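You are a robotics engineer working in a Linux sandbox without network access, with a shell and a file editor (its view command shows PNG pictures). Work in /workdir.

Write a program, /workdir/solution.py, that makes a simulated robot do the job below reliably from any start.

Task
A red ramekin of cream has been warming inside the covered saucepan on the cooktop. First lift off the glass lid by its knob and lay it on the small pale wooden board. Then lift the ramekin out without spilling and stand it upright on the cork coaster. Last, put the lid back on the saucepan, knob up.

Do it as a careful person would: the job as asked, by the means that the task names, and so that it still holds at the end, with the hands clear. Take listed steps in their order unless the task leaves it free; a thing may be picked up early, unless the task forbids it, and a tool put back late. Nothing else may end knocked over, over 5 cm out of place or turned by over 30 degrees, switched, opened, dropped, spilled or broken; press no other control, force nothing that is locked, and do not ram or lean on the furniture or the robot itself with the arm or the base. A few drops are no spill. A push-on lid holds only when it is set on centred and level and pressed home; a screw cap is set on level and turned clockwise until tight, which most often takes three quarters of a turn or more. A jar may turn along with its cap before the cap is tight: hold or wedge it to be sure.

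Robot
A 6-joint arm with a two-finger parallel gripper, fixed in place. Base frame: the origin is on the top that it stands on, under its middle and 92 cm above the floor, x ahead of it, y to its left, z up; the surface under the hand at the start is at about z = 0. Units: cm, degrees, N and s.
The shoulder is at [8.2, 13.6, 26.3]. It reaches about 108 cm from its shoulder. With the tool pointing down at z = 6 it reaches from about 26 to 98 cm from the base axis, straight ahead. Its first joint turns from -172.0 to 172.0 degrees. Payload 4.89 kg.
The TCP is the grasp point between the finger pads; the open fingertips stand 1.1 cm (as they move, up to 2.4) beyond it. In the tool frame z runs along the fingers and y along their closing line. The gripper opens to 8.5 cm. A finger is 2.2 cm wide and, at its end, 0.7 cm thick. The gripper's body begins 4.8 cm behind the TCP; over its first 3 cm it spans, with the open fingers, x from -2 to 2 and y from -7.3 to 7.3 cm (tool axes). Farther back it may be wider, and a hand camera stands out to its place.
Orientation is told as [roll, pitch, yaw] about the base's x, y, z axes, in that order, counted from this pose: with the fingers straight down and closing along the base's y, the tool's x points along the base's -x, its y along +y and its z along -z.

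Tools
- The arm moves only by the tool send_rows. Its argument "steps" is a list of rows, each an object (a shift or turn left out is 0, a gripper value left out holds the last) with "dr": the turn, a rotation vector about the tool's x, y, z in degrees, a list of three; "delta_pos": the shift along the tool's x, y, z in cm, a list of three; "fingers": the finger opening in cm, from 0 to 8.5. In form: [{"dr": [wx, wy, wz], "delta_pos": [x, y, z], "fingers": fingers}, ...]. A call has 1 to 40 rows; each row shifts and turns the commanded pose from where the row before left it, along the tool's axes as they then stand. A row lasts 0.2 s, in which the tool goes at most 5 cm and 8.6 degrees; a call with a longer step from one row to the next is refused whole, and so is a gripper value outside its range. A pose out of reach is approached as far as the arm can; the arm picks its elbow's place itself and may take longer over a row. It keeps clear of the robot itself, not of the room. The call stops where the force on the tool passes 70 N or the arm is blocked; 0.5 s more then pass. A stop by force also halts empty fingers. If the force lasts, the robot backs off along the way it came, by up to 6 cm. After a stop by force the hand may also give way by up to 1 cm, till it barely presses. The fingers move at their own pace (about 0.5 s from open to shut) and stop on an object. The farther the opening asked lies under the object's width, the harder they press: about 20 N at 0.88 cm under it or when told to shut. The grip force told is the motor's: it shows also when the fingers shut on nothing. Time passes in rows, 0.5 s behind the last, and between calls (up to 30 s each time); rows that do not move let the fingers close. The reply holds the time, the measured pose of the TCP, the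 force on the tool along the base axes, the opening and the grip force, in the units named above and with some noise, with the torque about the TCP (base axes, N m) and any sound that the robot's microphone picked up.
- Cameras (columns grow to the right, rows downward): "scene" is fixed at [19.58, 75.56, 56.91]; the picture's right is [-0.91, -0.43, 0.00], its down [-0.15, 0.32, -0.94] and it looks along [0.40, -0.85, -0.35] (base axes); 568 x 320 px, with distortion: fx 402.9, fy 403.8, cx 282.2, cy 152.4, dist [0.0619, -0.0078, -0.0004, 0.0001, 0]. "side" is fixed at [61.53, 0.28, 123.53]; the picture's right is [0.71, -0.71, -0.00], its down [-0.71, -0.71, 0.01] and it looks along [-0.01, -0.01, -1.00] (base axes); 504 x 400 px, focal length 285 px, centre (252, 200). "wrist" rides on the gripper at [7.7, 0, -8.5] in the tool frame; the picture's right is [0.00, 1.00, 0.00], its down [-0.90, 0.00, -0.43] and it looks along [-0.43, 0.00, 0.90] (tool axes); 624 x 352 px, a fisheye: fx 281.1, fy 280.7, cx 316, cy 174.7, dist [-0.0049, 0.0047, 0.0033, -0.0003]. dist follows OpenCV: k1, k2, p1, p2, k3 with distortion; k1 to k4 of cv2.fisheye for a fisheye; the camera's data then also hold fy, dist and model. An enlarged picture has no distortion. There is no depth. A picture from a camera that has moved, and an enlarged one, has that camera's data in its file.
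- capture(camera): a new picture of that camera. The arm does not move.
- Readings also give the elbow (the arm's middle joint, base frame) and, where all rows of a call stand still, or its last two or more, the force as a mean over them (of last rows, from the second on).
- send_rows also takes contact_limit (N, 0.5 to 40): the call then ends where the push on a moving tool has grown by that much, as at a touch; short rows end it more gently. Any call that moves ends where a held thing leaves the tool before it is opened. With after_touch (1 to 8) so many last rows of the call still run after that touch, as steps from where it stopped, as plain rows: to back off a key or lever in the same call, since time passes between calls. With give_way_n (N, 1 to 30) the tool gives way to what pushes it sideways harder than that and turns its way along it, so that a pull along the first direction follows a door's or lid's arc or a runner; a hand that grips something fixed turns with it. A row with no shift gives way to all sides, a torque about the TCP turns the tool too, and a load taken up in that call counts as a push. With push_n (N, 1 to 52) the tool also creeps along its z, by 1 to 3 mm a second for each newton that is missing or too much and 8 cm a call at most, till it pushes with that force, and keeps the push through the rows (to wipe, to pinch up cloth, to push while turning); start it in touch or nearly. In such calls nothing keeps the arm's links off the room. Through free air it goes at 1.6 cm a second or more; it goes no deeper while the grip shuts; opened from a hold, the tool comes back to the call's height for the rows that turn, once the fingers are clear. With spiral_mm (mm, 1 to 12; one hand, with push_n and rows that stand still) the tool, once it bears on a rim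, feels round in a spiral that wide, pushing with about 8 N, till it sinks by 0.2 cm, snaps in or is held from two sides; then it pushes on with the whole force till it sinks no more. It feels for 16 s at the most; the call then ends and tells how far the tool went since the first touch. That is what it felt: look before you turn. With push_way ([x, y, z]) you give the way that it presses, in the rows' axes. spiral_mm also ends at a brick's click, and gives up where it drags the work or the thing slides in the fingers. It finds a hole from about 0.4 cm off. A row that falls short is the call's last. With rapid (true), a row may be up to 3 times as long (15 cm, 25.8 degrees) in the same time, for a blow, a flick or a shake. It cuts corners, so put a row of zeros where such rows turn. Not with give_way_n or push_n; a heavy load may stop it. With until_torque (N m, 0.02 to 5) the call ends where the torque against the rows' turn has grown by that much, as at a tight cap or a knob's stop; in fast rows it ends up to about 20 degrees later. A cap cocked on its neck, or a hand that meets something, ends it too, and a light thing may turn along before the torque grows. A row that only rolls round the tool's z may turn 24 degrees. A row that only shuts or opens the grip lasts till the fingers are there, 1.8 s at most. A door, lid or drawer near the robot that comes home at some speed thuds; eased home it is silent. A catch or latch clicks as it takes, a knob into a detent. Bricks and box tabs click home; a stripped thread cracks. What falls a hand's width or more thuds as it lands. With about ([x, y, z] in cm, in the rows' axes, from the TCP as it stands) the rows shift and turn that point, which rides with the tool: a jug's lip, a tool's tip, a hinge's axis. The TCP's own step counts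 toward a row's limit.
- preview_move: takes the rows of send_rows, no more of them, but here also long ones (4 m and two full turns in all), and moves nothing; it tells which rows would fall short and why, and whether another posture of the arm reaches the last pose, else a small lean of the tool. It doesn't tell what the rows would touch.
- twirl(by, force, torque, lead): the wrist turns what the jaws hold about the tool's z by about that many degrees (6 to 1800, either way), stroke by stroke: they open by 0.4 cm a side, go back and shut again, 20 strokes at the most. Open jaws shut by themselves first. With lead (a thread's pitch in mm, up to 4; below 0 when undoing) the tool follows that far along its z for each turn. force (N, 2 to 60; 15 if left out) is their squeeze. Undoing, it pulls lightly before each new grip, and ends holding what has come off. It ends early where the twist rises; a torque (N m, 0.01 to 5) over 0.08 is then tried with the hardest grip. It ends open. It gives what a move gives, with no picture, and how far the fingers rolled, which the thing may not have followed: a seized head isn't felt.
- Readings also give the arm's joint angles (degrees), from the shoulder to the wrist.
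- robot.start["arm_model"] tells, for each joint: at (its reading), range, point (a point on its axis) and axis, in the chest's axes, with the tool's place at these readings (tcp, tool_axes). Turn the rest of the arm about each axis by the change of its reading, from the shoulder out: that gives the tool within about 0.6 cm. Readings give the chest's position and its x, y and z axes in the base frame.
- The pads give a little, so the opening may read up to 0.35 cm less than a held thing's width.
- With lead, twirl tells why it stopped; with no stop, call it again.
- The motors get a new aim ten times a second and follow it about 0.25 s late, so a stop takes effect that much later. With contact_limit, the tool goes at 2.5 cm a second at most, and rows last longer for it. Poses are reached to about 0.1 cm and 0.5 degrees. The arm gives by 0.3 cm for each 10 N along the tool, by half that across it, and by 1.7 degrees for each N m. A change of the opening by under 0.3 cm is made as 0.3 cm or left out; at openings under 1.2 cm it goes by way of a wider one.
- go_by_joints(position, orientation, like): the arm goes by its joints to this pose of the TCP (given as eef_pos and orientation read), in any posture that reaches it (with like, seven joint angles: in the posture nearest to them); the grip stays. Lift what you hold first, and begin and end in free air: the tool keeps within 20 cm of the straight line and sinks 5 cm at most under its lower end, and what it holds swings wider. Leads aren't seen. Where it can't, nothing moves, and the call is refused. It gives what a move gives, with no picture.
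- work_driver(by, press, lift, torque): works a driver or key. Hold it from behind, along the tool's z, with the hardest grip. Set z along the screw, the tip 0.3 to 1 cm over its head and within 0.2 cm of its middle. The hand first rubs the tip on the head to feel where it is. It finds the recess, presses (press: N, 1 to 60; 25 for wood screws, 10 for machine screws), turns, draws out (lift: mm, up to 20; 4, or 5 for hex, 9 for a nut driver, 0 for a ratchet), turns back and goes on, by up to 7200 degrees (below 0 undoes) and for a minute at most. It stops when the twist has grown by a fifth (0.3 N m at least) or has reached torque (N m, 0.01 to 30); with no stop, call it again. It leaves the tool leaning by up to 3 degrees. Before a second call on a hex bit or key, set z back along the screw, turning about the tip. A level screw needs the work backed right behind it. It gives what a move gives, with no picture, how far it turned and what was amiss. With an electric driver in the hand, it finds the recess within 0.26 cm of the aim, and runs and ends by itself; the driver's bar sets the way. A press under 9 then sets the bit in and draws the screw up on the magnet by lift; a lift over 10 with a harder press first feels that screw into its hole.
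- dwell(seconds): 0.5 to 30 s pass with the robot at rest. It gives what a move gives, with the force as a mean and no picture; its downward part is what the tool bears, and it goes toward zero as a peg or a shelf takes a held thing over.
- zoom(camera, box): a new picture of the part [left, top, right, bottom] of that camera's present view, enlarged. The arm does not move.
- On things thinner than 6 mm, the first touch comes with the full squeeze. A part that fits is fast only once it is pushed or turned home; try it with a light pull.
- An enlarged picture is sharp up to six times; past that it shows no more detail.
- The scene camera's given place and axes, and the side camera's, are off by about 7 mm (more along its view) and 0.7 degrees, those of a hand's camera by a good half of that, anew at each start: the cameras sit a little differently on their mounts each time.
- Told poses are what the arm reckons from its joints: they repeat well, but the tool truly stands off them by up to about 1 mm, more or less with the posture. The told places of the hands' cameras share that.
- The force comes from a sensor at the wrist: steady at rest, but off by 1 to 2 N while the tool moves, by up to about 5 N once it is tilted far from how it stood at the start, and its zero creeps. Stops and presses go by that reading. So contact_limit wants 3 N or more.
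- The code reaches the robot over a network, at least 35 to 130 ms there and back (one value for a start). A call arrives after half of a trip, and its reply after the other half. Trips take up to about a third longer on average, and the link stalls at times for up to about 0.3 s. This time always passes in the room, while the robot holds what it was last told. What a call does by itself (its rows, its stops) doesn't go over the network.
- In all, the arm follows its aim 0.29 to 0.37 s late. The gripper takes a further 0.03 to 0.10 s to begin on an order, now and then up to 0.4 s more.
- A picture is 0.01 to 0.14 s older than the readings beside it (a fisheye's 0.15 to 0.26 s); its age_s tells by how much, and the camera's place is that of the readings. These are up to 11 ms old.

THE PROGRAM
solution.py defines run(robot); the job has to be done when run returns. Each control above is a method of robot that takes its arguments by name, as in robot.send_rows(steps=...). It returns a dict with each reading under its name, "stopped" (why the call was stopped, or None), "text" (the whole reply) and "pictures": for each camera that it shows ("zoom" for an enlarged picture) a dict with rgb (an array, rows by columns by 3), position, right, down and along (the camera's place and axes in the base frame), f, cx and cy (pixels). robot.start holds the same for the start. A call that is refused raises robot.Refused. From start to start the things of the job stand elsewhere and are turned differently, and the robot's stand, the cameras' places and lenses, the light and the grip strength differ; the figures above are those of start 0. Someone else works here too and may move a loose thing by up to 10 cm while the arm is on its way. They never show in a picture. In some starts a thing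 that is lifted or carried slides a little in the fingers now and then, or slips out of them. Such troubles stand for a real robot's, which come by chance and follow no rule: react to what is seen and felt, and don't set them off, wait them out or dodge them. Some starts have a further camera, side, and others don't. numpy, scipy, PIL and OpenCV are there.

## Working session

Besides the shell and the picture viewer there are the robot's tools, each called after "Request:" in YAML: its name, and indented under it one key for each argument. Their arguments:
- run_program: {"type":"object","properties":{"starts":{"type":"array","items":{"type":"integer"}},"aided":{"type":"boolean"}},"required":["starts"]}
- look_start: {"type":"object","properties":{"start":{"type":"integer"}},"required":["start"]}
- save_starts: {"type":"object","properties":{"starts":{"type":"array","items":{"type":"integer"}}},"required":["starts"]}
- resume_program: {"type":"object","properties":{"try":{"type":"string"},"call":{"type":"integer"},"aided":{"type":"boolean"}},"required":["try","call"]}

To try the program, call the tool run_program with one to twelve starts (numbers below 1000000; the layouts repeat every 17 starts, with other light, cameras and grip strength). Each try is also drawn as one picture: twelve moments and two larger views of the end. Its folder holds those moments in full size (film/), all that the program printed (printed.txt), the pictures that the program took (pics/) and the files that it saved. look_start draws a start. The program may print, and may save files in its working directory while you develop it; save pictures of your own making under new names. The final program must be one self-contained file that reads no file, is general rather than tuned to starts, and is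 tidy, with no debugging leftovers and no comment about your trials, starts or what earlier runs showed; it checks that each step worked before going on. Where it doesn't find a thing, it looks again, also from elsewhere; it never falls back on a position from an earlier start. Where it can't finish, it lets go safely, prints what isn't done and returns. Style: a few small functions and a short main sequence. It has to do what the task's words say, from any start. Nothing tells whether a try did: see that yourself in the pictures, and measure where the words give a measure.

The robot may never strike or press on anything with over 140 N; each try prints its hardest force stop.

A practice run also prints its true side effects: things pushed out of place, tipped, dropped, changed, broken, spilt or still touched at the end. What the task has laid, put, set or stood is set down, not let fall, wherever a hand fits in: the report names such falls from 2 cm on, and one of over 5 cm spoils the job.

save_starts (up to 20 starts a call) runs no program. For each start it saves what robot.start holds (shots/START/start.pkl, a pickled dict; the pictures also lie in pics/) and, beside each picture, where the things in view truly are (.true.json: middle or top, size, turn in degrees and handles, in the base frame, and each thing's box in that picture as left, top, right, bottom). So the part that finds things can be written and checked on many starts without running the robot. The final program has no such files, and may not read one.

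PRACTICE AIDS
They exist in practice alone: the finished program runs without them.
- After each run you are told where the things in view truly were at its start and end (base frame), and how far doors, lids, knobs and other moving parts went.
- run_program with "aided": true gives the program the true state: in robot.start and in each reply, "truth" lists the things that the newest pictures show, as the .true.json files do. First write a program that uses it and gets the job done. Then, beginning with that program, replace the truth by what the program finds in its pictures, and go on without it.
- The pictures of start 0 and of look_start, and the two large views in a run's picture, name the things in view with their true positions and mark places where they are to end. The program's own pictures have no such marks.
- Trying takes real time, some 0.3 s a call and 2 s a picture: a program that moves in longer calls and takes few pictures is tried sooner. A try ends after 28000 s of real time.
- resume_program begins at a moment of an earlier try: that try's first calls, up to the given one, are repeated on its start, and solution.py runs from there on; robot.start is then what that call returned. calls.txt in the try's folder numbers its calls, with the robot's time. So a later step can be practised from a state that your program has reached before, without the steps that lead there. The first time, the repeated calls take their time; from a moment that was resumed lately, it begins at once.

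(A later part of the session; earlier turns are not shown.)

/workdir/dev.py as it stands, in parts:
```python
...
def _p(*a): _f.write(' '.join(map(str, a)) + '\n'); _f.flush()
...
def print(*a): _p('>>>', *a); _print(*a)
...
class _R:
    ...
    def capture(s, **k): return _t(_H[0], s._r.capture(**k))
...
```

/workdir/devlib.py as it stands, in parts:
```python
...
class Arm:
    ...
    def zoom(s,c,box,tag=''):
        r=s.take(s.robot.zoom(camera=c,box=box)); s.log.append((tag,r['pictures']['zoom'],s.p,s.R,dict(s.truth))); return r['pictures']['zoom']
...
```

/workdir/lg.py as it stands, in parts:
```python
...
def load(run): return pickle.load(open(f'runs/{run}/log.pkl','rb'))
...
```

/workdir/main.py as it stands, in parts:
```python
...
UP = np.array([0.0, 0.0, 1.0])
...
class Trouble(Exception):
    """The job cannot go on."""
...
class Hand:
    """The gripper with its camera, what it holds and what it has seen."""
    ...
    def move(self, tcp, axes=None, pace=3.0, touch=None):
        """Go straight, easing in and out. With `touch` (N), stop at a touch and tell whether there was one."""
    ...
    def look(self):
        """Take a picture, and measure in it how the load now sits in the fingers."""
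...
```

```bash
cd /workdir && for s in 27 45 23; do grep -B5 -A5 "left the tool" runs/009_start$s/dbg.txt | cut -c1-250; echo; done; grep -B4 -A4 "left the tool" runs/007_start20/dbg.txt | cut -c1-200; python - <<'EOF'
import json,glob
for f in glob.glob('shots/0/pics/*scene*.true.json'):
    d=json.load(open(f))
    for t in (d if isinstance(d,list) else d.get('things',d.get('truth',[]))):
        if t['name'] in ('saucepan lid','ramekin','saucepan'): print(t)
EOF
grep -n -i "left\|thud" runs/009_start27/calls.txt | cut -c1-400
```

```text
  fit  lid reach 2.5 z 12 score 0.83 [64.64 -4.49  4.2 ] tilt [-0.1  0.5]  ERR [-0.06  0.01 -0.  ] 0 0.3s
mv t126 [64.7 -4.5 11.5] ori [0.1, -13.0, -4.4] err [-0.08 -0.02  0.06] F [1.1, 0.9, 0.4] T  w 8.51 elb 117.6  
mv t129 [64.7 -4.5  8.7] ori [0.1, -13.0, -4.4] err [ 0.04 -0.05 -0.02] F [0.7, 0.6, 0.7] T [-0.07, 0.12, 0.0] w 8.51 elb 118.0  
grip 0 4.03 27.4 [0.1, 0.7, 0.4]
mv t133 [64.7 -4.5 11.8] ori [0.0, -12.9, -4.4] err [0.   0.01 0.  ] F [0.3, 0.1, -3.3] T  w 4.09 elb 117.4  
mv t135 [64.7 -4.5 35. ] ori [-0.1, -13.1, -4.4] err [-0.09  0.07 -8.3 ] F [0.4, 0.4, -0.2] T  w 0.0 elb 109.6 stopped in row 8: the held thing left the tool; the commande ['heard: thud']
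>>> Setback: the lid slipped out of the fingers.
mv t136 [64.6 -4.4 29.7] ori [-0.1, -13.1, -4.4] err [ 0.03  0.   -0.02] F [0.3, 0.1, -0.7] T  w 0.0 elb 107.1  
mv t138 [64.6 -4.4 35. ] ori [-0.1, -13.1, -4.4] err [-0.02 -0.01 -0.02] F [1.1, 1.3, -0.5] T  w 0.0 elb 101.9  
grip 8.5 8.51 0.1 [1.3, 1.3, -0.6]
mv t141 [61.2 -4.2 35. ] ori [-0.1, -0.2, -4.4] err [-0.02  0.03  0.02] F [0.8, 0.0, 0.1] T  w 8.51 elb 96.3  

  fit  lid reach 2.5 z 12 score 0.79 [57.73  2.91  4.17] tilt [ 0.2 -1.1]  ERR [ 0.03  0.01 -0.03] 0 0.3s
mv t129 [57.6  2.9 11.5] ori [0.0, -1.4, 2.9] err [ 0.05  0.02 -0.02] F [0.2, -0.1, -0.3] T  w 8.51 elb 120.8  
mv t132 [57.6  2.9  8.7] ori [0.0, -1.4, 2.9] err [-0.03 -0.01  0.01] F [-0.2, 0.0, 0.1] T [0.0, -0.03, 0.0] w 8.51 elb 121.8  
grip 0 4.03 21.1 [-1.3, 0.3, 1.4]
mv t136 [57.6  2.9 11.7] ori [0.0, -1.3, 2.9] err [0.02 0.   0.03] F [0.1, -0.3, -3.5] T  w 4.03 elb 120.8  
mv t138 [57.6  2.9 35. ] ori [0.3, -1.3, 2.9] err [ 0.04 -0.03 -8.93] F [-0.1, -0.1, -0.7] T  w 0.0 elb 111.6 stopped in row 8: the held thing left the tool; the commande 
>>> Setback: the lid slipped out of the fingers.
mv t140 [57.6  2.9 29.1] ori [0.3, -1.2, 2.9] err [-0.05  0.02  0.02] F [-0.3, 0.0, -0.9] T  w 0.0 elb 108.8  
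mv t141 [57.6  2.9 35. ] ori [0.3, -1.2, 2.9] err [ 0.05  0.01 -0.04] F [0.2, -0.5, -1.2] T  w 0.0 elb 102.5  
grip 8.5 8.48 0.1 [0.1, -0.1, -0.9]
mv t144 [54.2  2.7 35. ] ori [0.0, -0.1, 3.4] err [-0.03 -0.03  0.03] F [0.0, -0.4, -1.0] T  w 8.48 elb 106.4  

  fit  lid reach 2.5 z 12 score 0.83 [72.42 -3.53  4.26] tilt [-0.1 -0.5]  ERR [ 0.02 -0.03  0.06] 0 0.3s
mv t134 [72.4 -3.5 11.6] ori [0.1, -14.2, -3.0] err [ 0.01 -0.01  0.05] F [0.8, -0.3, -0.6] T  w 8.53 elb 105.1  
mv t136 [72.4 -3.5  8.8] ori [0.1, -14.2, -3.0] err [-0.02  0.   -0.01] F [0.4, -0.6, -0.2] T [0.09, 0.04, 0.04] w 8.53 elb 105.6  
grip 0 4.03 38.3 [-0.2, -0.3, 2.6]
mv t140 [72.3 -3.5 11.8] ori [0.1, -14.1, -3.0] err [ 0.06  0.01 -0.03] F [0.4, -0.3, -4.2] T  w 4.03 elb 105.0  
mv t142 [72.4 -3.5 35. ] ori [-0.3, -14.0, -2.9] err [ -0.06   0.07 -15.42] F [0.2, 0.5, -1.1] T  w 0.0 elb 102.1 stopped in row 5: the held thing left the tool; the commande 
>>> Setback: the lid slipped out of the fingers.
mv t144 [72.3 -3.4 22.6] ori [-0.3, -13.9, -2.9] err [-0.02  0.04  0.03] F [-0.1, -0.2, -0.6] T  w 0.0 elb 100.4  
mv t146 [72.3 -3.4 35. ] ori [-0.3, -14.0, -2.9] err [ 0.03 -0.02  0.  ] F [0.2, -0.8, -1.2] T  w 0.0 elb 90.3  
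grip 8.5 8.53 0.0 [0.4, -0.6, -1.0]
mv t149 [68.9 -3.3 35. ] ori [0.0, 0.2, -3.0] err [-0.03 -0.02  0.03] F [0.7, -0.5, -0.8] T  w 8.53 elb 82.9  

mv t85 [87.2 24.3 12.5] ori [-0.1, 0.2, 16.4] err [ 0.04  0.   -0.02] F [-0.2, -0.5, 0.5] T  w 8.52 elb 48.2  
mv t87 [87.2 24.3  9.7] ori [-0.1, 0.2, 16.4] err [ 0.04  0.02 -0.05] F [0.3, -0.3, 0.2] T [0.05, 0.05, 0.0] w 8.52 elb 49.3  
grip 0 8.13 24.1 [-0.3, -0.1, 0.1]
mv t91 [87.3 24.3 12.6] ori [0.1, 0.1, 16.4] err [ 0.02  0.01 -0.02] F [0.0, -0.1, -1.8] T  w 8.13 elb 48.3  
mv t93 [86.5 24.1 35. ] ori [0.2, 0.0, 16.4] err [ 0.32  0.07 -9.83] F [-0.1, 0.0, 0.3] T  w 0.0 elb 39.6 stopped in row 7: the held thing left the tool; the commande 
>>> Setback: the ramekin slipped out of the fingers.
mv t95 [86.8 24.2 28.2] ori [0.3, 0.1, 16.4] err [ 0.01 -0.01  0.02] F [0.1, -0.2, 0.2] T  w 0.0 elb 35.4  
mv t96 [86.5 24.1 35. ] ori [0.3, 0.1, 16.4] err [0.01 0.   0.01] F [0.0, -0.2, 0.1] T  w 0.0 elb 22.8  
grip 8.5 8.52 0.1 [0.1, -0.1, 0.1]
{'name': 'saucepan lid', 'centre': [91.0, 20.8, 17.7], 'size': [18.0, 18.0, 5.8], 'yaw': -45.0, 'tilt': 0, 'foot_top_z': [14.8, 20.7], 'handles': [[91.0, 20.8, 20.1]], 'box': [54, 178, 144, 223]}
{'name': 'ramekin', 'centre': [91.0, 20.8, 8.8], 'size': [8.2, 8.0, 4.2], 'yaw': -45.0, 'tilt': 0, 'foot_top_z': [6.7, 10.9], 'box': [90, 211, 117, 217]}
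{'name': 'saucepan', 'centre': [96.9, 14.9, 11.1], 'size': [34.4, 17.8, 9.7], 'yaw': -45.0, 'tilt': 0, 'foot_top_z': [6.2, 15.9], 'handles': [[104.6, 7.2, 14.7]], 'box': [58, 159, 147, 260]}
```

```bash
cd /workdir && cat > dev3.py <<'EOF'

_g2 = Hand.grip
def _g3(self, w):
    if w == 0 and self.tcp[2] > 18:
        t = self.tcp.copy(); _g2(self, 4.7); self.move(t - 2.5 * UP, pace=0.2, touch=3); _p('LID touch at', self.tcp - t, self.reply['ft_force'], self.reply['wrist_torque']); self.move(t, pace=1)
    elif w == 0 and self.tcp[2] > 9.2:
        t = self.tcp.copy(); self.move(t - 2.2 * UP, pace=0.2, touch=3); _p('RAM touch at', self.tcp - t, self.reply['ft_force'], self.reply['wrist_torque'])
        self.robot.capture(camera='scene'); self.look(); self.robot.zoom(camera='scene', box=[0, 0, 284, 320])
        self.move(t + 5 * UP, pace=1); raise Trouble('end')
    _g2(self, w)
Hand.grip = _g3
EOF
cat main.py dev.py dev3.py > solution.py
```

```text
(no output)
```

Request:
run_program:
  starts: [0,6]
  aided: true

```text
start 0: the program ran to its end; ended at 105 s after 60 calls; force stops 0; side effects: none; picture: runs/010_start0/film.png
truly, at the start (base frame, cm): saucepan lid middle [91.0, 20.8, 17.7], turned -45.0 degrees; wooden trivet middle [51.3, -10.7, 1.5], turned -168.0 degrees; ramekin middle [91.0, 20.8, 8.8], turned -45.0 degrees; cork coaster middle [33.8, -26.9, 0.4], turned 179.0 degrees; saucepan middle [96.9, 14.9, 11.1], turned -45.0 degrees; microwave door middle [70.9, -11.4, 13.7], turned to 0.0 degrees (shut 0.0, open 95.0); microwave time dial middle [53.7, -25.6, 14.0], turned to 0.0 degrees (shut 0.0, open 240.0)
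truly, at the end (base frame, cm): saucepan lid middle [51.1, -10.6, 5.9], turned -72.0 degrees; wooden trivet middle [51.3, -10.7, 1.5], turned -168.0 degrees; ramekin middle [91.0, 20.8, 8.8], turned -45.0 degrees; cork coaster middle [33.8, -26.9, 0.4], turned 179.0 degrees; saucepan middle [96.9, 14.9, 11.1], turned -45.0 degrees; microwave time dial middle [53.7, -25.6, 14.0], turned to 0.0 degrees (shut 0.0, open 240.0); microwave door middle [70.9, -11.4, 13.7], turned to 0.0 degrees (shut 0.0, open 95.0); microwave stop button middle [56.1, -24.5, 6.0], slid to -0.0 (shut 0.0, open 0.3); microwave start button middle [52.7, -27.9, 6.0], slid to -0.0 (shut 0.0, open 0.3); air fryer temperature dial middle [51.6, -45.5, 27.9], turned to 0.0 degrees (shut 0.0, open 180.0); microwave middle [78.4, -26.1, 13.0], turned -135.0 degrees; air fryer time dial middle [45.5, -51.6, 27.9], turned to 0.0 degrees (shut 0.0, open 180.0)
truly, parts that move: microwave door turns from 0 (shut) to 95 (open) degrees: 0 at the start, 0 to 0 on the way, 0 at the end; microwave time dial turns from 0 (shut) to 240 (open) degrees: 0 at the start, 0 to 0 on the way, 0 at the end; microwave stop button slides from 0 (shut) to 3 (open) mm: -0 at the start, -0 to -0 on the way, -0 at the end; microwave start button slides from 0 (shut) to 3 (open) mm: -0 at the start, -0 to -0 on the way, -0 at the end; air fryer temperature dial turns from 0 (shut) to 180 (open) degrees: 0 at the start, 0 to 0 on the way, 0 at the end; air fryer time dial turns from 0 (shut) to 180 (open) degrees: 0 at the start, 0 to 0 on the way, 0 at the end; air fryer basket slides from 0 (shut) to 190 (open) mm: 0 at the start, 0 to 0 on the way, 0 at the end; right cooktop dial turns from 0 (shut) to 150 (open) degrees: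 0 at the start, 0 to 0 on the way, 0 at the end
Done: lay the lid on the board.
Stopped: end. Not done: stand the ramekin on the coaster; put the lid back on the saucepan.

start 6: the program ran to its end; ended at 110 s after 60 calls; force stops 0; side effects: none; picture: runs/010_start6/film.png
truly, at the start (base frame, cm): saucepan lid middle [98.1, 13.7, 17.7], turned -45.0 degrees; wooden trivet middle [72.4, -3.5, 1.5], turned -122.0 degrees; ramekin middle [98.0, 13.7, 8.8], turned -45.0 degrees; cork coaster middle [33.4, -21.1, 0.4], turned 123.0 degrees; saucepan middle [103.9, 7.8, 11.1], turned -45.0 degrees; air fryer temperature dial middle [58.7, -52.5, 27.9], turned to 0.0 degrees (shut 0.0, open 180.0); air fryer time dial middle [52.6, -58.6, 27.9], turned to 0.0 degrees (shut 0.0, open 180.0); air fryer middle [56.6, -56.5, 14.9], turned -135.0 degrees; microwave time dial middle [60.8, -32.6, 14.0], turned to 0.0 degrees (shut 0.0, open 240.0); air fryer basket middle [51.9, -51.8, 6.7], slid to 0.0 (shut 0.0, open 19.0); microwave start button middle [59.8, -35.0, 6.0], slid to -0.0 (shut 0.0, open 0.3); cereal bowl middle [82.2, -51.2, 45.8], turned -124.0 degrees; microwave stop button middle [63.2, -31.6, 6.0], slid to -0.0 (shut 0.0, open 0.3); wine glass middle [45.6, -70.3, 13.1], turned -45.0 degrees; wine glass middle [38.6, -74.6, 13.1], turned -45.0 degrees; microwave middle [85.5, -33.1, 13.0], turned -135.0 degrees
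truly, at the end (base frame, cm): saucepan lid middle [72.0, -3.8, 5.9], turned -37.0 degrees; wooden trivet middle [72.4, -3.5, 1.5], turned -122.0 degrees; ramekin middle [98.1, 13.7, 8.8], turned -45.0 degrees; cork coaster middle [33.4, -21.1, 0.4], turned 123.0 degrees; saucepan middle [103.9, 7.8, 11.1], turned -45.0 degrees; microwave time dial middle [60.8, -32.6, 14.0], turned to 0.0 degrees (shut 0.0, open 240.0); microwave door middle [77.9, -18.5, 13.7], turned to 0.0 degrees (shut 0.0, open 95.0); microwave stop button middle [63.2, -31.6, 6.0], slid to -0.0 (shut 0.0, open 0.3); microwave start button middle [59.8, -35.0, 6.0], slid to -0.0 (shut 0.0, open 0.3)
truly, parts that move: air fryer temperature dial turns from 0 (shut) to 180 (open) degrees: 0 at the start, 0 to 0 on the way, 0 at the end; air fryer time dial turns from 0 (shut) to 180 (open) degrees: 0 at the start, 0 to 0 on the way, 0 at the end; microwave time dial turns from 0 (shut) to 240 (open) degrees: 0 at the start, 0 to 0 on the way, 0 at the end; air fryer basket slides from 0 (shut) to 190 (open) mm: 0 at the start, 0 to 0 on the way, 0 at the end; microwave start button slides from 0 (shut) to 3 (open) mm: -0 at the start, -0 to -0 on the way, -0 at the end; microwave stop button slides from 0 (shut) to 3 (open) mm: -0 at the start, -0 to -0 on the way, -0 at the end; microwave door turns from 0 (shut) to 95 (open) degrees: 0 at the start, 0 to 0 on the way, 0 at the end; right cooktop dial turns from 0 (shut) to 150 (open) degrees: 0 at the start, 0 to 0 on the way, 0 at the end
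Done: lay the lid on the board.
Stopped: end. Not done: stand the ramekin on the coaster; put the lid back on the saucepan.
```

```bash
cd /workdir; grep "touch at" runs/010_start*/dbg.txt; cat dev3.py; wc main.py
```

```text
runs/010_start0/dbg.txt:LID touch at [ 0.02 -0.01 -0.29] [0.2, 0.1, 1.0] [-0.01, 0.01, -0.01]
runs/010_start0/dbg.txt:RAM touch at [-0.05 -0.02 -1.96] [0.1, -0.2, 1.0] [0.02, 0.02, -0.01]
runs/010_start6/dbg.txt:LID touch at [ 0.02  0.   -0.2 ] [1.0, 1.0, 2.0] [-0.12, 0.19, -0.03]
runs/010_start6/dbg.txt:RAM touch at [-0.06  0.02 -1.76] [-0.5, 0.7, 1.6] [-0.08, 0.07, -0.02]

_g2 = Hand.grip
def _g3(self, w):
    if w == 0 and self.tcp[2] > 18:
        t = self.tcp.copy(); _g2(self, 4.7); self.move(t - 2.5 * UP, pace=0.2, touch=3); _p('LID touch at', self.tcp - t, self.reply['ft_force'], self.reply['wrist_torque']); self.move(t, pace=1)
    elif w == 0 and self.tcp[2] > 9.2:
        t = self.tcp.copy(); self.move(t - 2.2 * UP, pace=0.2, touch=3); _p('RAM touch at', self.tcp - t, self.reply['ft_force'], self.reply['wrist_torque'])
        self.robot.capture(camera='scene'); self.look(); self.robot.zoom(camera='scene', box=[0, 0, 284, 320])
        self.move(t + 5 * UP, pace=1); raise Trouble('end')
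    _g2(self, w)
Hand.grip = _g3
  545  2899 23840 main.py
```

```bash
cd /workdir; cat main.py
```

```text
"""Lay the saucepan's lid on the board, stand the ramekin on the coaster, and put the lid back.

Things are found by their outlines in the wrist camera's pictures. Lengths are in cm, angles in degrees.
"""
from collections import namedtuple
from dataclasses import dataclass

import cv2
import numpy as np
from scipy.ndimage import map_coordinates
from scipy.optimize import minimize
from scipy.signal import fftconvolve
from scipy.spatial import cKDTree
from scipy.spatial.transform import Rotation

UP = np.array([0.0, 0.0, 1.0])
LEVEL = np.eye(3)
FINGERS_DOWN = np.diag([-1.0, 1.0, -1.0])
SHOULDER = np.array([6.0, 0.0, 26.3])
WRIST_TO_TCP, WRIST_REACH = 24.2, 90.3
KNUCKLES = np.array([[x, y, -4.0] for x in (-2, 2) for y in (-7.4, 7.4)])
CAMERA_CORNERS = np.array([[10.5, y, -8.0] for y in (-2.5, 2.5)])
CARRY_HEIGHT = 35.0
LOOKOUTS = [(50, -8), (78, 20), (36, -20), (64, 6), (76, 36), (48, 14)]
TRIES = 7

Pose = namedtuple('Pose', 'centre axes score', defaults=(LEVEL, 0.0))
Load = namedtuple('Load', 'thing pose_in_tool taken_at')


class Trouble(Exception):
    """The job cannot go on."""


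class Setback(Trouble):
    """Something did not go as planned, and is worth another try."""


# ---- Geometry

def rot(vector):
    return Rotation.from_rotvec(vector, degrees=True).as_matrix()


def at(point, height):
    return np.array([point[0], point[1], height], float)


def apart(one, other):
    """Distance in plan view."""
    return np.linalg.norm(np.subtract(one, other)[..., :2], axis=-1)


def tilt(pose):
    """The rotation vector that takes a level thing to this pose's slant."""
    return np.degrees(np.cross(UP, pose.axes[:, 2]))


def circle(radius):
    angle = np.linspace(0, 2 * np.pi, 168, endpoint=False)
    normals = np.stack([np.cos(angle), np.sin(angle), 0 * angle], 1)
    return radius * normals, normals


def rectangles(length, width, corner, middles=(0.0,)):
    points, normals = [], []
    for turn, out, side in ((0, length, width), (90, width, length), (180, length, width), (270, width, length)):
        axes = rot(turn * UP)
        for along in np.linspace(corner - side / 2, side / 2 - corner, int(3 * side) + 6):
            points += [axes @ [out / 2, along, 0] + [0, middle, 0] for middle in middles]
            normals += [axes[:, 0]] * len(middles)
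    return np.array(points), np.array(normals)


def grid(pose, cells, step):
    ticks = np.arange(-cells, cells + 1) * step
    return pose.centre + ticks[:, None, None] * pose.axes[:, 0] + ticks[None, :, None] * pose.axes[:, 1]


# ---- The things and the job (colours are log(value + 20))

def plain_wood(colours):
    red, green, blue = np.moveaxis(colours, -1, 0)
    return (green > 4.3) * (red > green - 0.02) * (green > blue + 0.1) * (1 - np.abs(edge_field(colours, 0.7, 0.03)))


def red_glaze(colours):
    return colours[..., 0] > colours[..., 1] + 0.25


def black_knob(colours):
    return colours[..., 1] < 4.9


@dataclass(eq=False)
class Shape:
    name: str
    points: np.ndarray          # a flat outline ...
    normals: np.ndarray
    edges: tuple = ((0, 0),)    # ... along which edges run, so far outward and upward; the first two are searched for
    heights: tuple = (0.0,)     # where the outline may lie above the worktop
    turns: tuple = (0,)
    step: float = 0.2           # of the search
    faint: float = 0.03         # the contrast at which an edge counts half
    sure: float = 0.55          # the score from which it counts as found
    spread: tuple = (1, 1, 1, 10, 10, 0)    # how far a fit may shift and turn it
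    look: object = None         # a colour test, made on the outline scaled by `face` and raised by `face_height`
    face: tuple = (1.0,)
    face_height: float = 0.0
    grip_height: float = 0.0    # of the TCP over the outline
    width: float = 0.0          # between the fingers
    hovers: tuple = ()          # heights over the grip at which to look again


INSIDE = tuple(np.linspace(0.3, 0.8, 8))
LID = Shape('lid', *circle(8.62), edges=((0.45, -0.27), (-0.37, 0.1), (-0.52, -0.45), (-6.57, 4.15)),
            heights=tuple(np.arange(1.2, 19, 1.5)),
            look=black_knob, face=(0.05, 0.1), face_height=4.6, grip_height=4.55, width=4.1, hovers=(3.5,))
RAMEKIN = Shape('ramekin', *circle(3.91), edges=((-0.16, -0.08), (0.21, -0.08)), heights=tuple(np.arange(3.5, 13, 1.5)),
                look=red_glaze, grip_height=-1.2, width=8.1, hovers=(10.5, 3.5))
PAN = Shape('saucepan', *circle(9.05), heights=(15.5,), spread=(1, 1, 0, 0, 0, 0))
COASTER = Shape('coaster', *circle(4.6), heights=(0.8,), faint=0.01, sure=0.48, spread=(1, 1, 0, 0, 0, 0),
                look=plain_wood, face=INSIDE)
BOARD = Shape('board', *rectangles(19.8, 11.8, 1.0), heights=(2.3,), turns=tuple(range(0, 180, 5)), step=0.4,
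              spread=(1, 1, 0, 0, 0, 10), look=plain_wood, face=INSIDE)
PADS = Shape('finger pads', *rectangles(3.5, 0.55, 0.15, (-4.73, 4.73)), step=0.08, spread=(0.3, 0.3, 0.3, 0.7, 0.7, 0.7))
PADS_IN_TOOL = Pose(np.array([1.1, 0.0, -0.88]), rot([0, 89.3, 0]))
PAN_INSIDE = 8.15

# seat: the height of the thing's outline over the place's; play: how far off its middle it may be put
Step = namedtuple('Step', 'words thing place seat play')
STEPS = [Step('lay the lid on the board', LID, BOARD, 1.9, 2.8),
         Step('stand the ramekin on the coaster', RAMEKIN, COASTER, 4.2, 0.0),
         Step('put the lid back on the saucepan', LID, PAN, 0.5, 0.0)]


# ---- Seeing

class View:
    """A fisheye picture. `pads` is where this camera sees the finger pads, which corrects its told place."""

    def __init__(self, picture, tcp, axes, pads):
        self.lens, self.tcp, self.axes, self.pads = picture, tcp, axes, pads
        self.image = cv2.GaussianBlur(np.log(picture['rgb'].astype(np.float32) + 20), (0, 0), 0.8)
        self.clear = np.pad(np.ones(np.subtract(self.image.shape[:2], 2), np.float32), 1)

    def pixels(self, points):
        lens = self.lens
        local = ((points - self.tcp) @ self.axes - PADS_IN_TOOL.centre) @ PADS_IN_TOOL.axes
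        points = (local @ self.pads.axes.T + self.pads.centre) @ self.axes.T + self.tcp
        local = (points - lens['position']) @ np.array([lens['right'], lens['down'], lens['along']]).T
        across = np.linalg.norm(local[..., :2], axis=-1, keepdims=True) + 1e-9
        angle = np.arctan2(across, local[..., 2:])
        angle = angle * np.polyval([*lens['dist'][::-1], 1], angle ** 2)
        return local[..., :2] / across * angle * [lens['f'], lens['fy']] + [lens['cx'], lens['cy']]

    def sample(self, image, points):
        return cv2.remap(image, self.pixels(points).astype(np.float32), None, cv2.INTER_LINEAR,
                         borderMode=cv2.BORDER_REPLICATE)

    def colours(self, points):
        return self.sample(self.image, points)

    def hide(self, line):
        cv2.polylines(self.clear, [self.pixels(line).round().astype(np.int32)], True, 0, 34)


def outline(shape, pose):
    return pose.centre + shape.points @ pose.axes.T


def edge_field(image, blur, faint):
    """Edges as complex numbers: the angle is twice their normal's, the length levels off at 1."""
    down, across = np.gradient(cv2.GaussianBlur(image, (0, 0), blur), axis=(0, 1))
    edges = ((down + 1j * across) ** 2).sum(-1)
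    return edges / (np.abs(edges) + faint ** 2)


def match(view, shape, guess, reach):
    """The pose in the guess's plane at which edges and colours agree best with the shape."""
    size = int(np.linalg.norm(shape.points, axis=1).max() / shape.step) + 4
    places = grid(guess, int(reach / shape.step) + size, shape.step)
    edges = edge_field(view.colours(places), 0.7, shape.faint) * view.sample(view.clear, places)
    look = shape.look and shape.look(view.colours(places + shape.face_height * guess.axes[:, 2])).astype(np.float32)
    centres = places[size:-size, size:-size]

    def mean_over(image, points, weights):
        kernel = np.zeros((2 * size + 1, 2 * size + 1), image.dtype)
        cells = size - np.round(points / shape.step).astype(int)
        np.add.at(kernel, (cells[..., 0], cells[..., 1]), weights)
        return fftconvolve(image, kernel, 'valid').real / cells[..., 0].size

    def best(turn):
        points, normals = shape.points @ turn.T, shape.normals @ turn.T
        lines = np.array([points + outward * normals for outward, _ in shape.edges[:2]])
        scores = mean_over(edges, lines, (normals[:, 0] - 1j * normals[:, 1]) ** 2)
        if shape.look:
            scores *= mean_over(look, np.multiply.outer(shape.face, points), 1)
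        scores[np.linalg.norm(centres - guess.centre, axis=-1) > reach] = 0
        return Pose(centres.reshape(-1, 3)[scores.argmax()], guess.axes @ turn, scores.max())

    return max((best(rot(turn * UP)) for turn in shape.turns), key=lambda pose: pose.score)


def refine(view, shape, guess):
    """Shift and turn the shape until its edges lie on the picture's. Returns the misfit and the pose."""
    free = np.diag(shape.spread)[np.flatnonzero(shape.spread)]
    lines = np.array([shape.points + outward * shape.normals + upward * UP for outward, upward in shape.edges])
    strokes = np.array([lines, lines + 0.01 * np.cross(UP, shape.normals)]).reshape(2, -1, 3)

    def changed(change):
        shift, turn = np.split(change @ free, 2)
        return Pose(guess.centre + shift, rot(turn) @ guess.axes, guess.score)

    def misfit(change, edges):
        pose = changed(change)
        starts, ends = view.pixels(pose.centre + strokes @ pose.axes.T)
        along = (ends - starts) @ [-1j, 1]
        crossing = map_coordinates(edges, starts.T[::-1], order=1) * (along / np.abs(along)) ** 2
        return crossing.real.mean() + 0.02 * change @ change

    change = np.zeros(len(free))
    for blur, size in ((1.3, 0.3), (0.1, 0.1)):
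        simplex = change + size * np.vstack([np.eye(len(free)), np.full(len(free), -0.5)])
        edges = edge_field(view.image, blur, 0.1) * view.clear
        change = minimize(misfit, change, (edges,), 'Nelder-Mead',
                          options={'initial_simplex': simplex, 'xatol': 0.01, 'fatol': 0.001}).x
    return misfit(change, edges), changed(change)


def fit(view, shape, guess, reach, rises=(0.0,)):
    """The shape's likeliest pose within reach of the guess, searched in planes that far above it."""
    planes = (Pose(guess.centre + rise * guess.axes[:, 2], guess.axes) for rise in rises)
    matches = sorted((match(view, shape, plane, reach) for plane in planes), key=lambda pose: -pose.score)
    likely = [pose for pose in matches[:3] if pose.score >= matches[0].score - 0.1]
    return min((refine(view, shape, pose) for pose in likely), key=lambda result: result[0])[1]


def appliances(view, around):
    """The points near a place that are dark or cold in colour, and so are not bare worktop."""
    places = grid(Pose(at(around, 3.0)), 45, 0.4)
    red, green, _ = np.moveaxis(view.colours(places), -1, 0)
    covered = ((red < 4.6) | (red < green)) & (view.sample(view.clear, places) > 0.5) & (apart(places, around) < 18)
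    return places[cv2.morphologyEx(covered.astype(np.uint8), cv2.MORPH_OPEN, np.ones((3, 3), np.uint8)) > 0]


# ---- Moving

def attitude(yaw, lean):
    """Tool axes with the fingers leaning out towards the yaw and the camera on the opposite side."""
    return rot(yaw * UP) @ rot([0, -lean, 0]) @ FINGERS_DOWN


def bearing(point):
    return np.degrees(np.arctan2(point[1] - SHOULDER[1], point[0] - SHOULDER[0]))


def overreach(tcp, axes):
    return max(0.0, np.linalg.norm(tcp - WRIST_TO_TCP * axes[:, 2] - SHOULDER) - WRIST_REACH)


def within_reach(tcp, axes):
    return tcp - 1.07 * overreach(tcp, axes) * rot(bearing(tcp) * UP)[:, 0]


def lean_for(tcp):
    """The least lean with which the arm reaches a little above this point."""
    return next((lean for lean in range(15) if not overreach(tcp + 4 * UP, attitude(bearing(tcp), lean))), 15)


class Hand:
    """The gripper with its camera, what it holds and what it has seen."""

    def __init__(self, robot):
        self.robot, self.pads, self.load = robot, PADS_IN_TOOL, None
        self.seen, self.obstacles = {}, np.empty((0, 3))
        self.read(robot.start)

    def read(self, reply):
        self.reply, self.tcp = reply, np.array(reply['eef_pos'], float)
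        self.axes = Rotation.from_euler('xyz', reply['orientation'], degrees=True).as_matrix() @ FINGERS_DOWN
        if self.load and (reply['gripper_width'] < self.load.thing.width - 1 or 'left the tool' in str(reply['stopped'])):
            name, self.load = self.load.thing.name, None
            raise Setback(f'the {name} slipped out of the fingers')

    def in_base(self, pose):
        return Pose(self.tcp + self.axes @ pose.centre, self.axes @ pose.axes, pose.score)

    def in_tool(self, pose):
        return Pose((pose.centre - self.tcp) @ self.axes, self.axes.T @ pose.axes, pose.score)

    def grip(self, opening):
        self.load = None
        self.read(self.robot.send_rows(steps=[{'fingers': opening}]))

    def move(self, tcp, axes=None, pace=3.0, touch=None):
        """Go straight, easing in and out. With `touch` (N), stop at a touch and tell whether there was one."""
        shift = (tcp - self.tcp) @ self.axes
        turn = np.zeros(3) if axes is None else Rotation.from_matrix(self.axes.T @ axes).as_rotvec(degrees=True)
        count = np.clip(np.ceil(1.5 * max(np.linalg.norm(shift) / pace, np.linalg.norm(turn) / 6)), 2, 39)
        time = np.linspace(0, 1, int(count) + 1)
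        way = time ** 2 * (3 - 2 * time)
        rows = [{'delta_pos': (part * shift @ rot(done * turn)).tolist(), 'dr': (part * turn).tolist()}
                for done, part in zip(way, np.diff(way))]
        self.read(self.robot.send_rows(steps=rows + [{}], **({'contact_limit': touch} if touch else {})))
        if self.reply['stopped'] and not touch:
            raise Trouble(f"the arm was {self.reply['stopped']}")
        return bool(self.reply['stopped'])

    def rise(self):
        """Go up to the carrying height, at first slowly and straight."""
        if self.tcp[2] < CARRY_HEIGHT - 4:
            self.move(self.tcp + 3 * UP, pace=1.0)
            self.move(within_reach(at(self.tcp, CARRY_HEIGHT), self.axes))

    def turned(self, yaw):
        """The present axes turned about the vertical, so that what is held stays as level as it is."""
        return rot((yaw - np.degrees(np.arctan2(-self.axes[0, 1], self.axes[1, 1]))) * UP) @ self.axes

    def go_over(self, point):
        """Go to where the camera looks down on a point, through a held lid or past a held ramekin."""
        self.rise()
        point = at(point, CARRY_HEIGHT)
        yaw = roomy_yaw(self, point)
        axes = self.turned(yaw) if self.load else attitude(yaw, 0)
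        beyond = 2.0 if self.load and self.load.thing is RAMEKIN else -3.5
        self.move(within_reach(point + beyond * rot(yaw * UP)[:, 0], axes), axes)

    def look(self):
        """Take a picture, and measure in it how the load now sits in the fingers."""
        view = View(self.robot.capture(camera='wrist')['pictures']['wrist'], self.tcp, self.axes, self.pads)
        if self.load:
            thing = self.load.thing
            pose = fit(view, thing, self.in_base(self.load.pose_in_tool), 1.5, np.arange(-1.2, 0.5, 0.4))
            self.load = self.load._replace(pose_in_tool=self.in_tool(pose))
            view.hide(outline(thing, pose))
        return view


# ---- Choosing where and how

def shortfall(points, obstacles, margin):
    """By how much each point lacks this margin to the nearest obstacle."""
    return np.maximum(0, margin - cKDTree(obstacles[:, :2]).query(points[..., :2])[0])


def roomy_yaw(hand, point):
    """The yaw that keeps the knuckles and the camera away from the appliances at a point."""
    def cost(turn):
        corners = point + np.vstack([KNUCKLES, CAMERA_CORNERS]) @ attitude(bearing(point) + turn, 0).T
        return (shortfall(corners, hand.obstacles, 5.0) ** 2).sum() + (turn / 40) ** 2

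    return bearing(point) + min(range(-70, 71, 5), key=cost)


def roomy_spot(hand, step):
    """Where on its place the thing goes: in the middle, unless it needs room from its neighbours."""
    middle = hand.seen[step.place].centre + step.seat * UP
    spots = grid(Pose(middle), 14, 0.2).reshape(-1, 3)
    spots = spots[apart(spots, middle) <= step.play + 0.01]
    obstacles = np.vstack([hand.obstacles, hand.seen[COASTER].centre + circle(6.0)[0]])
    return spots[np.argmin(shortfall(spots, obstacles, 9.8) + 0.1 * apart(spots, middle))]


def grip_pose(hand, thing, lean):
    """The pose of the TCP for taking a thing. Inside the saucepan the knuckles have to clear its wall."""
    pose, pan = hand.seen[thing], hand.seen[PAN].centre
    aim = pose.centre + thing.grip_height * pose.axes[:, 2]
    if aim[2] > pan[2] or apart(aim, pan) > PAN_INSIDE:
        return Pose(aim, attitude(roomy_yaw(hand, aim), lean))

    def option(turn):
        axes = attitude(bearing(aim) + turn, lean)
        sideways = axes[:, 0] * [1, 1, 0]
        tcp = aim + np.clip((pan - aim + 4 * axes[:, 2]) @ sideways, -0.4, 0.4) * sideways
        tight = max(0, apart(tcp + KNUCKLES @ axes.T, pan).max() - PAN_INSIDE + 0.3)
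        return Pose(tcp, axes, tight + 0.5 * overreach(tcp + 2 * UP, axes) + abs(turn) / 600)

    return min(map(option, range(-85, 86, 5)), key=lambda pose: pose.score)


# ---- The work

def sight(hand, view, shape, near, reach):
    """Search a picture for a thing and remember it. A poor view past a load only confirms what was seen before."""
    pose = fit(view, shape, Pose(at(near, 0)), reach, shape.heights)
    unmoved = shape in hand.seen and apart(pose.centre, hand.seen[shape].centre) < 1.2
    if pose.score < shape.sure * (0.6 if unmoved else 1):
        return None
    if not (unmoved and hand.load):
        hand.seen[shape] = pose
    return pose


def locate(hand, shape):
    """Find a thing from right above it: where it was last seen, or else from one lookout after another."""
    for lookout in [None] + LOOKOUTS:
        guess = hand.seen.get(shape)
        if lookout:
            hand.go_over(lookout)
            guess = sight(hand, hand.look(), shape, lookout, 25)
        for _ in range(3):
            if guess is None:
                break
            hand.go_over(guess.centre)
            view = hand.look()
            found = sight(hand, view, shape, guess.centre, 12)
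            if found and apart(found.centre, guess.centre) < 3:
                return view
            guess = found
    raise Setback(f'the {shape.name} was not found')


def measure(hand, shape):
    """Measure from nearby a thing that has been located."""
    pose = fit(hand.look(), shape, hand.seen[shape], 2.5, (-0.6, 0.0, 0.6))
    if pose.score < shape.sure:
        raise Setback(f'the {shape.name} is not where it was')
    hand.seen[shape] = pose
    return pose


def survey(hand):
    """Find out how the camera sits, where the things are and what stands near them."""
    hand.grip(8.5)
    for lookout in LOOKOUTS:
        hand.go_over(lookout)
        pads = fit(hand.look(), PADS, hand.in_base(PADS_IN_TOOL), 2.5, np.arange(-1.2, 1.3, 0.15))
        if pads.score > PADS.sure:
            break
    else:
        raise Trouble('the camera does not show the fingers')
    hand.pads = hand.in_tool(pads)
    for place in (COASTER, BOARD):
        view = locate(hand, place)
        hand.obstacles = np.vstack([hand.obstacles, appliances(view, hand.seen[place].centre)])
    locate(hand, LID)
    hand.seen[PAN] = hand.seen[RAMEKIN] = hand.seen[LID]


def pick(hand, step):
    """Take the step's thing, leaning as much as the farther of its two places needs."""
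    thing = step.thing
    hand.rise()
    hand.grip(8.5)
    view = locate(hand, thing)
    if thing is RAMEKIN:
        sight(hand, view, PAN, hand.seen[PAN].centre, 12)
    ends = hand.seen[thing].centre, at(hand.seen[step.place].centre, step.place.heights[0] + step.seat)
    lean = max(lean_for(end + thing.grip_height * UP) for end in ends)
    for hover in thing.hovers:
        tcp, axes, _ = grip_pose(hand, thing, lean)
        hand.move(within_reach(tcp + hover * UP, axes), axes)
        pose = measure(hand, thing)
    tcp, axes, _ = grip_pose(hand, thing, lean)
    hand.move(tcp + 2.8 * UP, axes, pace=1.0)
    if hand.move(tcp, pace=0.5, touch=5) and hand.tcp[2] > tcp[2] + 0.4:
        raise Setback(f'the fingers touched something on their way round the {thing.name}')
    hand.grip(0)
    if abs(hand.reply['gripper_width'] - thing.width) > 0.6:
        hand.grip(8.5)
        raise Setback(f'the fingers did not close on the {thing.name}')
    hand.load = Load(thing, hand.in_tool(pose), Pose(hand.tcp, hand.axes))
    hand.rise()


def put_pose(hand, step):
    """The pose of the TCP at which the load rests level on its place."""
    spot, held = roomy_spot(hand, step), hand.load.pose_in_tool
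    axes = hand.turned(roomy_yaw(hand, spot))
    axes = rot(-np.clip(tilt(Pose(spot, axes @ held.axes)), -10, 10)) @ axes
    return Pose(spot - axes @ held.centre, axes)


def set_down(hand, tcp, axes):
    """Lower the load until it rests, which it should do with the TCP at this pose, and let go."""
    hand.move(tcp + 2.5 * UP, axes, pace=2.0)
    if not hand.move(tcp - 1.5 * UP, pace=0.4, touch=3.5) or hand.tcp[2] > tcp[2] + 1.5:
        raise Setback(f'the {hand.load.thing.name} did not come to rest at the right height')
    hand.seen[hand.load.thing] = hand.in_base(hand.load.pose_in_tool)
    hand.grip(8.5)


def put(hand, step):
    """Bring the load to its place and set it down. If the place seems gone on the way down, look again from above."""
    for _ in range(2):
        locate(hand, step.place)
        tcp, axes, _ = put_pose(hand, step)
        hand.move(within_reach(at(tcp, max(22, tcp[2] + 6)), axes), axes)
        view = hand.look()
        here, around = (match(view, step.place, hand.seen[step.place], reach).score for reach in (1.2, 12))
        if here > max(0.5 * step.place.sure, around - 0.02):
            break
    set_down(hand, *put_pose(hand, step)[:2])


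def check(hand, step):
    """See that the thing rests level on its place."""
    hand.move(hand.tcp + 4.5 * UP, pace=1.0)
    pose = measure(hand, step.thing)
    hand.go_over(pose.centre)
    sight(hand, hand.look(), step.place, pose.centre, 12)
    miss = pose.centre - hand.seen[step.place].centre - step.seat * UP
    if apart(miss, 0) > step.play + 1.3 or abs(miss[2]) > 0.4 or np.linalg.norm(tilt(pose)) > 3:
        raise Setback(f'the {step.thing.name} does not rest well on the {step.place.name}')


def carry_out(hand, step):
    for _ in range(TRIES):
        try:
            if not hand.load:
                pick(hand, step)
            put(hand, step)
            check(hand, step)
            return
        except Setback as setback:
            print(f'Setback: {setback}.')
    raise Trouble(f'{TRIES} tries were not enough')


def withdraw(hand):
    """Put back whatever is still held, and take the hand clear."""
    if hand.load:
        tcp, axes, _ = hand.load.taken_at
        hand.go_over(tcp)
        hand.move(within_reach(tcp + 10 * UP, axes), axes)
        if not hand.move(tcp + 2.5 * UP, pace=0.5, touch=5):
            hand.move(tcp - UP, pace=0.4, touch=3.5)
        hand.grip(8.5)
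    hand.go_over(LOOKOUTS[0])


def run(robot):
    hand, to_do = Hand(robot), list(STEPS)
    try:
        survey(hand)
        while to_do:
            carry_out(hand, to_do[0])
            print(f'Done: {to_do.pop(0).words}.')
    except (Trouble, robot.Refused) as trouble:
        print(f"Stopped: {trouble}. Not done: {'; '.join(step.words for step in to_do)}.")
    try:
        withdraw(hand)
    except (Trouble, robot.Refused) as trouble:
        print(f'While withdrawing: {trouble}.')
```

```bash
cd /workdir; cat dev.py; ls runs/010_start0 runs/010_start0/pics
```

```text
# ======== development hooks ========
import pickle as _pk, time as _time
_f = open('dbg.txt', 'w'); _LOG = []; _TR = {}; _H = [None]
np.set_printoptions(linewidth=200, suppress=True)
def _p(*a): _f.write(' '.join(map(str, a)) + '\n'); _f.flush()
_print = print
def print(*a): _p('>>>', *a); _print(*a)
_N = {'lid': ('saucepan lid', -1.7), 'ramekin': ('ramekin', 2.1), 'board': ('wooden trivet', 0.8), 'coaster': ('cork coaster', 0.4), 'saucepan': ('saucepan', 4.4)}
def _true(name):
    if name not in _N or _N[name][0] not in _TR: return None
    t = _TR[_N[name][0]]; c = np.array(t['centre']) + _N[name][1] * UP
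    if name == 'saucepan': c -= 8.33 * rot(t['yaw'] * UP)[:, 0]
    return c, t.get('tilt')
_read = Hand.read
def _r(self, reply):
    _t(self, reply); return _read(self, reply)
def _t(self, reply):
    for t in reply.get('truth') or []:
        n = t['name']
        if n in _TR and n in [v[0] for v in _N.values()] and not (self.load and _N[self.load.thing.name][0] == n) and np.linalg.norm(np.subtract(t['centre'], _TR[n]['centre'])) > 0.25:
            _p('   !!', n, _TR[n]['centre'], '->', t['centre'], t['yaw'], t['tilt'])
        _TR[n] = t
    _H[0] = self
    return reply
Hand.read = _r
_move = Hand.move
def _m(self, tcp, axes=None, **kw):
    try: return _move(self, tcp, axes, **kw)
    finally:
        r = self.reply
        _p('mv t%.0f' % r['time_s'], np.round(tcp, 1), 'ori', r['orientation'], 'err', (self.tcp - tcp).round(2), 'F', r['ft_force'], 'T', r['wrist_torque'] if kw.get('touch') else '', 'w', r['gripper_width'], 'elb', r['joint angles'][3], (r['stopped'] or '')[:60], [l for l in r['text'].split('\n') if 'sound' in l or 'heard' in l] or '')
Hand.move = _m
_grip = Hand.grip
def _g(self, w):
    _grip(self, w); r = self.reply; _p('grip', w, r['gripper_width'], r['grasp_force'], r['ft_force'])
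Hand.grip = _g
_fit = fit
def fit(view, shape, guess, reach, rises=(0.0,)):
    t0 = _time.process_time(); p = _fit(view, shape, guess, reach, rises); t = _true(shape.name); h = _H[0]
    held = h.load and h.load.thing is shape
    _p('  fit', 'held' if held else '', shape.name, 'reach', reach, 'z %.0f' % view.tcp[2], 'score %.2f' % p.score, p.centre.round(2), 'tilt', tilt(p)[:2].round(1), 'intool %s' % h.in_tool(p).centre.round(2) if held else '', 'ERR %s %s' % ((p.centre - t[0]).round(2), t[1]) if t else '', '%.1fs' % (_time.process_time() - t0))
    if not _LOG or _LOG[-1][1] is not view.lens: _LOG.append((shape.name, view.lens, view.tcp, view.axes, dict(_TR), h.reply['gripper_width'], tuple(view.pads)))
    return p
_match = match
def match(view, shape, guess, reach):
    p = _match(view, shape, guess, reach)
    if __import__('sys')._getframe(2).f_code.co_name == 'put': _p('  mid', shape.name, reach, '%.2f' % p.score, (p.centre - guess.centre).round(1))
    return p
_run = run
class _R:
    def __init__(s, r): s._r = r
    def __getattr__(s, n): return getattr(s._r, n)
    def capture(s, **k): return _t(_H[0], s._r.capture(**k))
def run(robot):
    try: _run(_R(robot))
    finally: _pk.dump(_LOG, open('log.pkl', 'wb'))
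runs/010_start0:
calls.txt
dbg.txt
film
film.png
log.pkl
pics
printed.txt
solution.py

runs/010_start0/pics:
000_scene.json
000_scene.png
000_side.json
000_side.png
000_wrist.json
000_wrist.png
003_wrist.json
003_wrist.png
006_wrist.json
006_wrist.png
008_wrist.json
008_wrist.png
011_wrist.json
011_wrist.png
013_wrist.json
013_wrist.png
015_wrist.json
015_wrist.png
018_wrist.json
018_wrist.png
020_wrist.json
020_wrist.png
024_wrist.json
024_wrist.png
026_wrist.json
026_wrist.png
040_wrist.json
040_wrist.png
042_wrist.json
042_wrist.png
049_wrist.json
049_wrist.png
054_wrist.json
054_wrist.png
058_wrist.json
058_wrist.png
060_wrist.json
060_wrist.png
063_wrist.json
063_wrist.png
068_scene.json
068_scene.png
069_wrist.json
069_wrist.png
070_zoom.json
070_zoom.png
```

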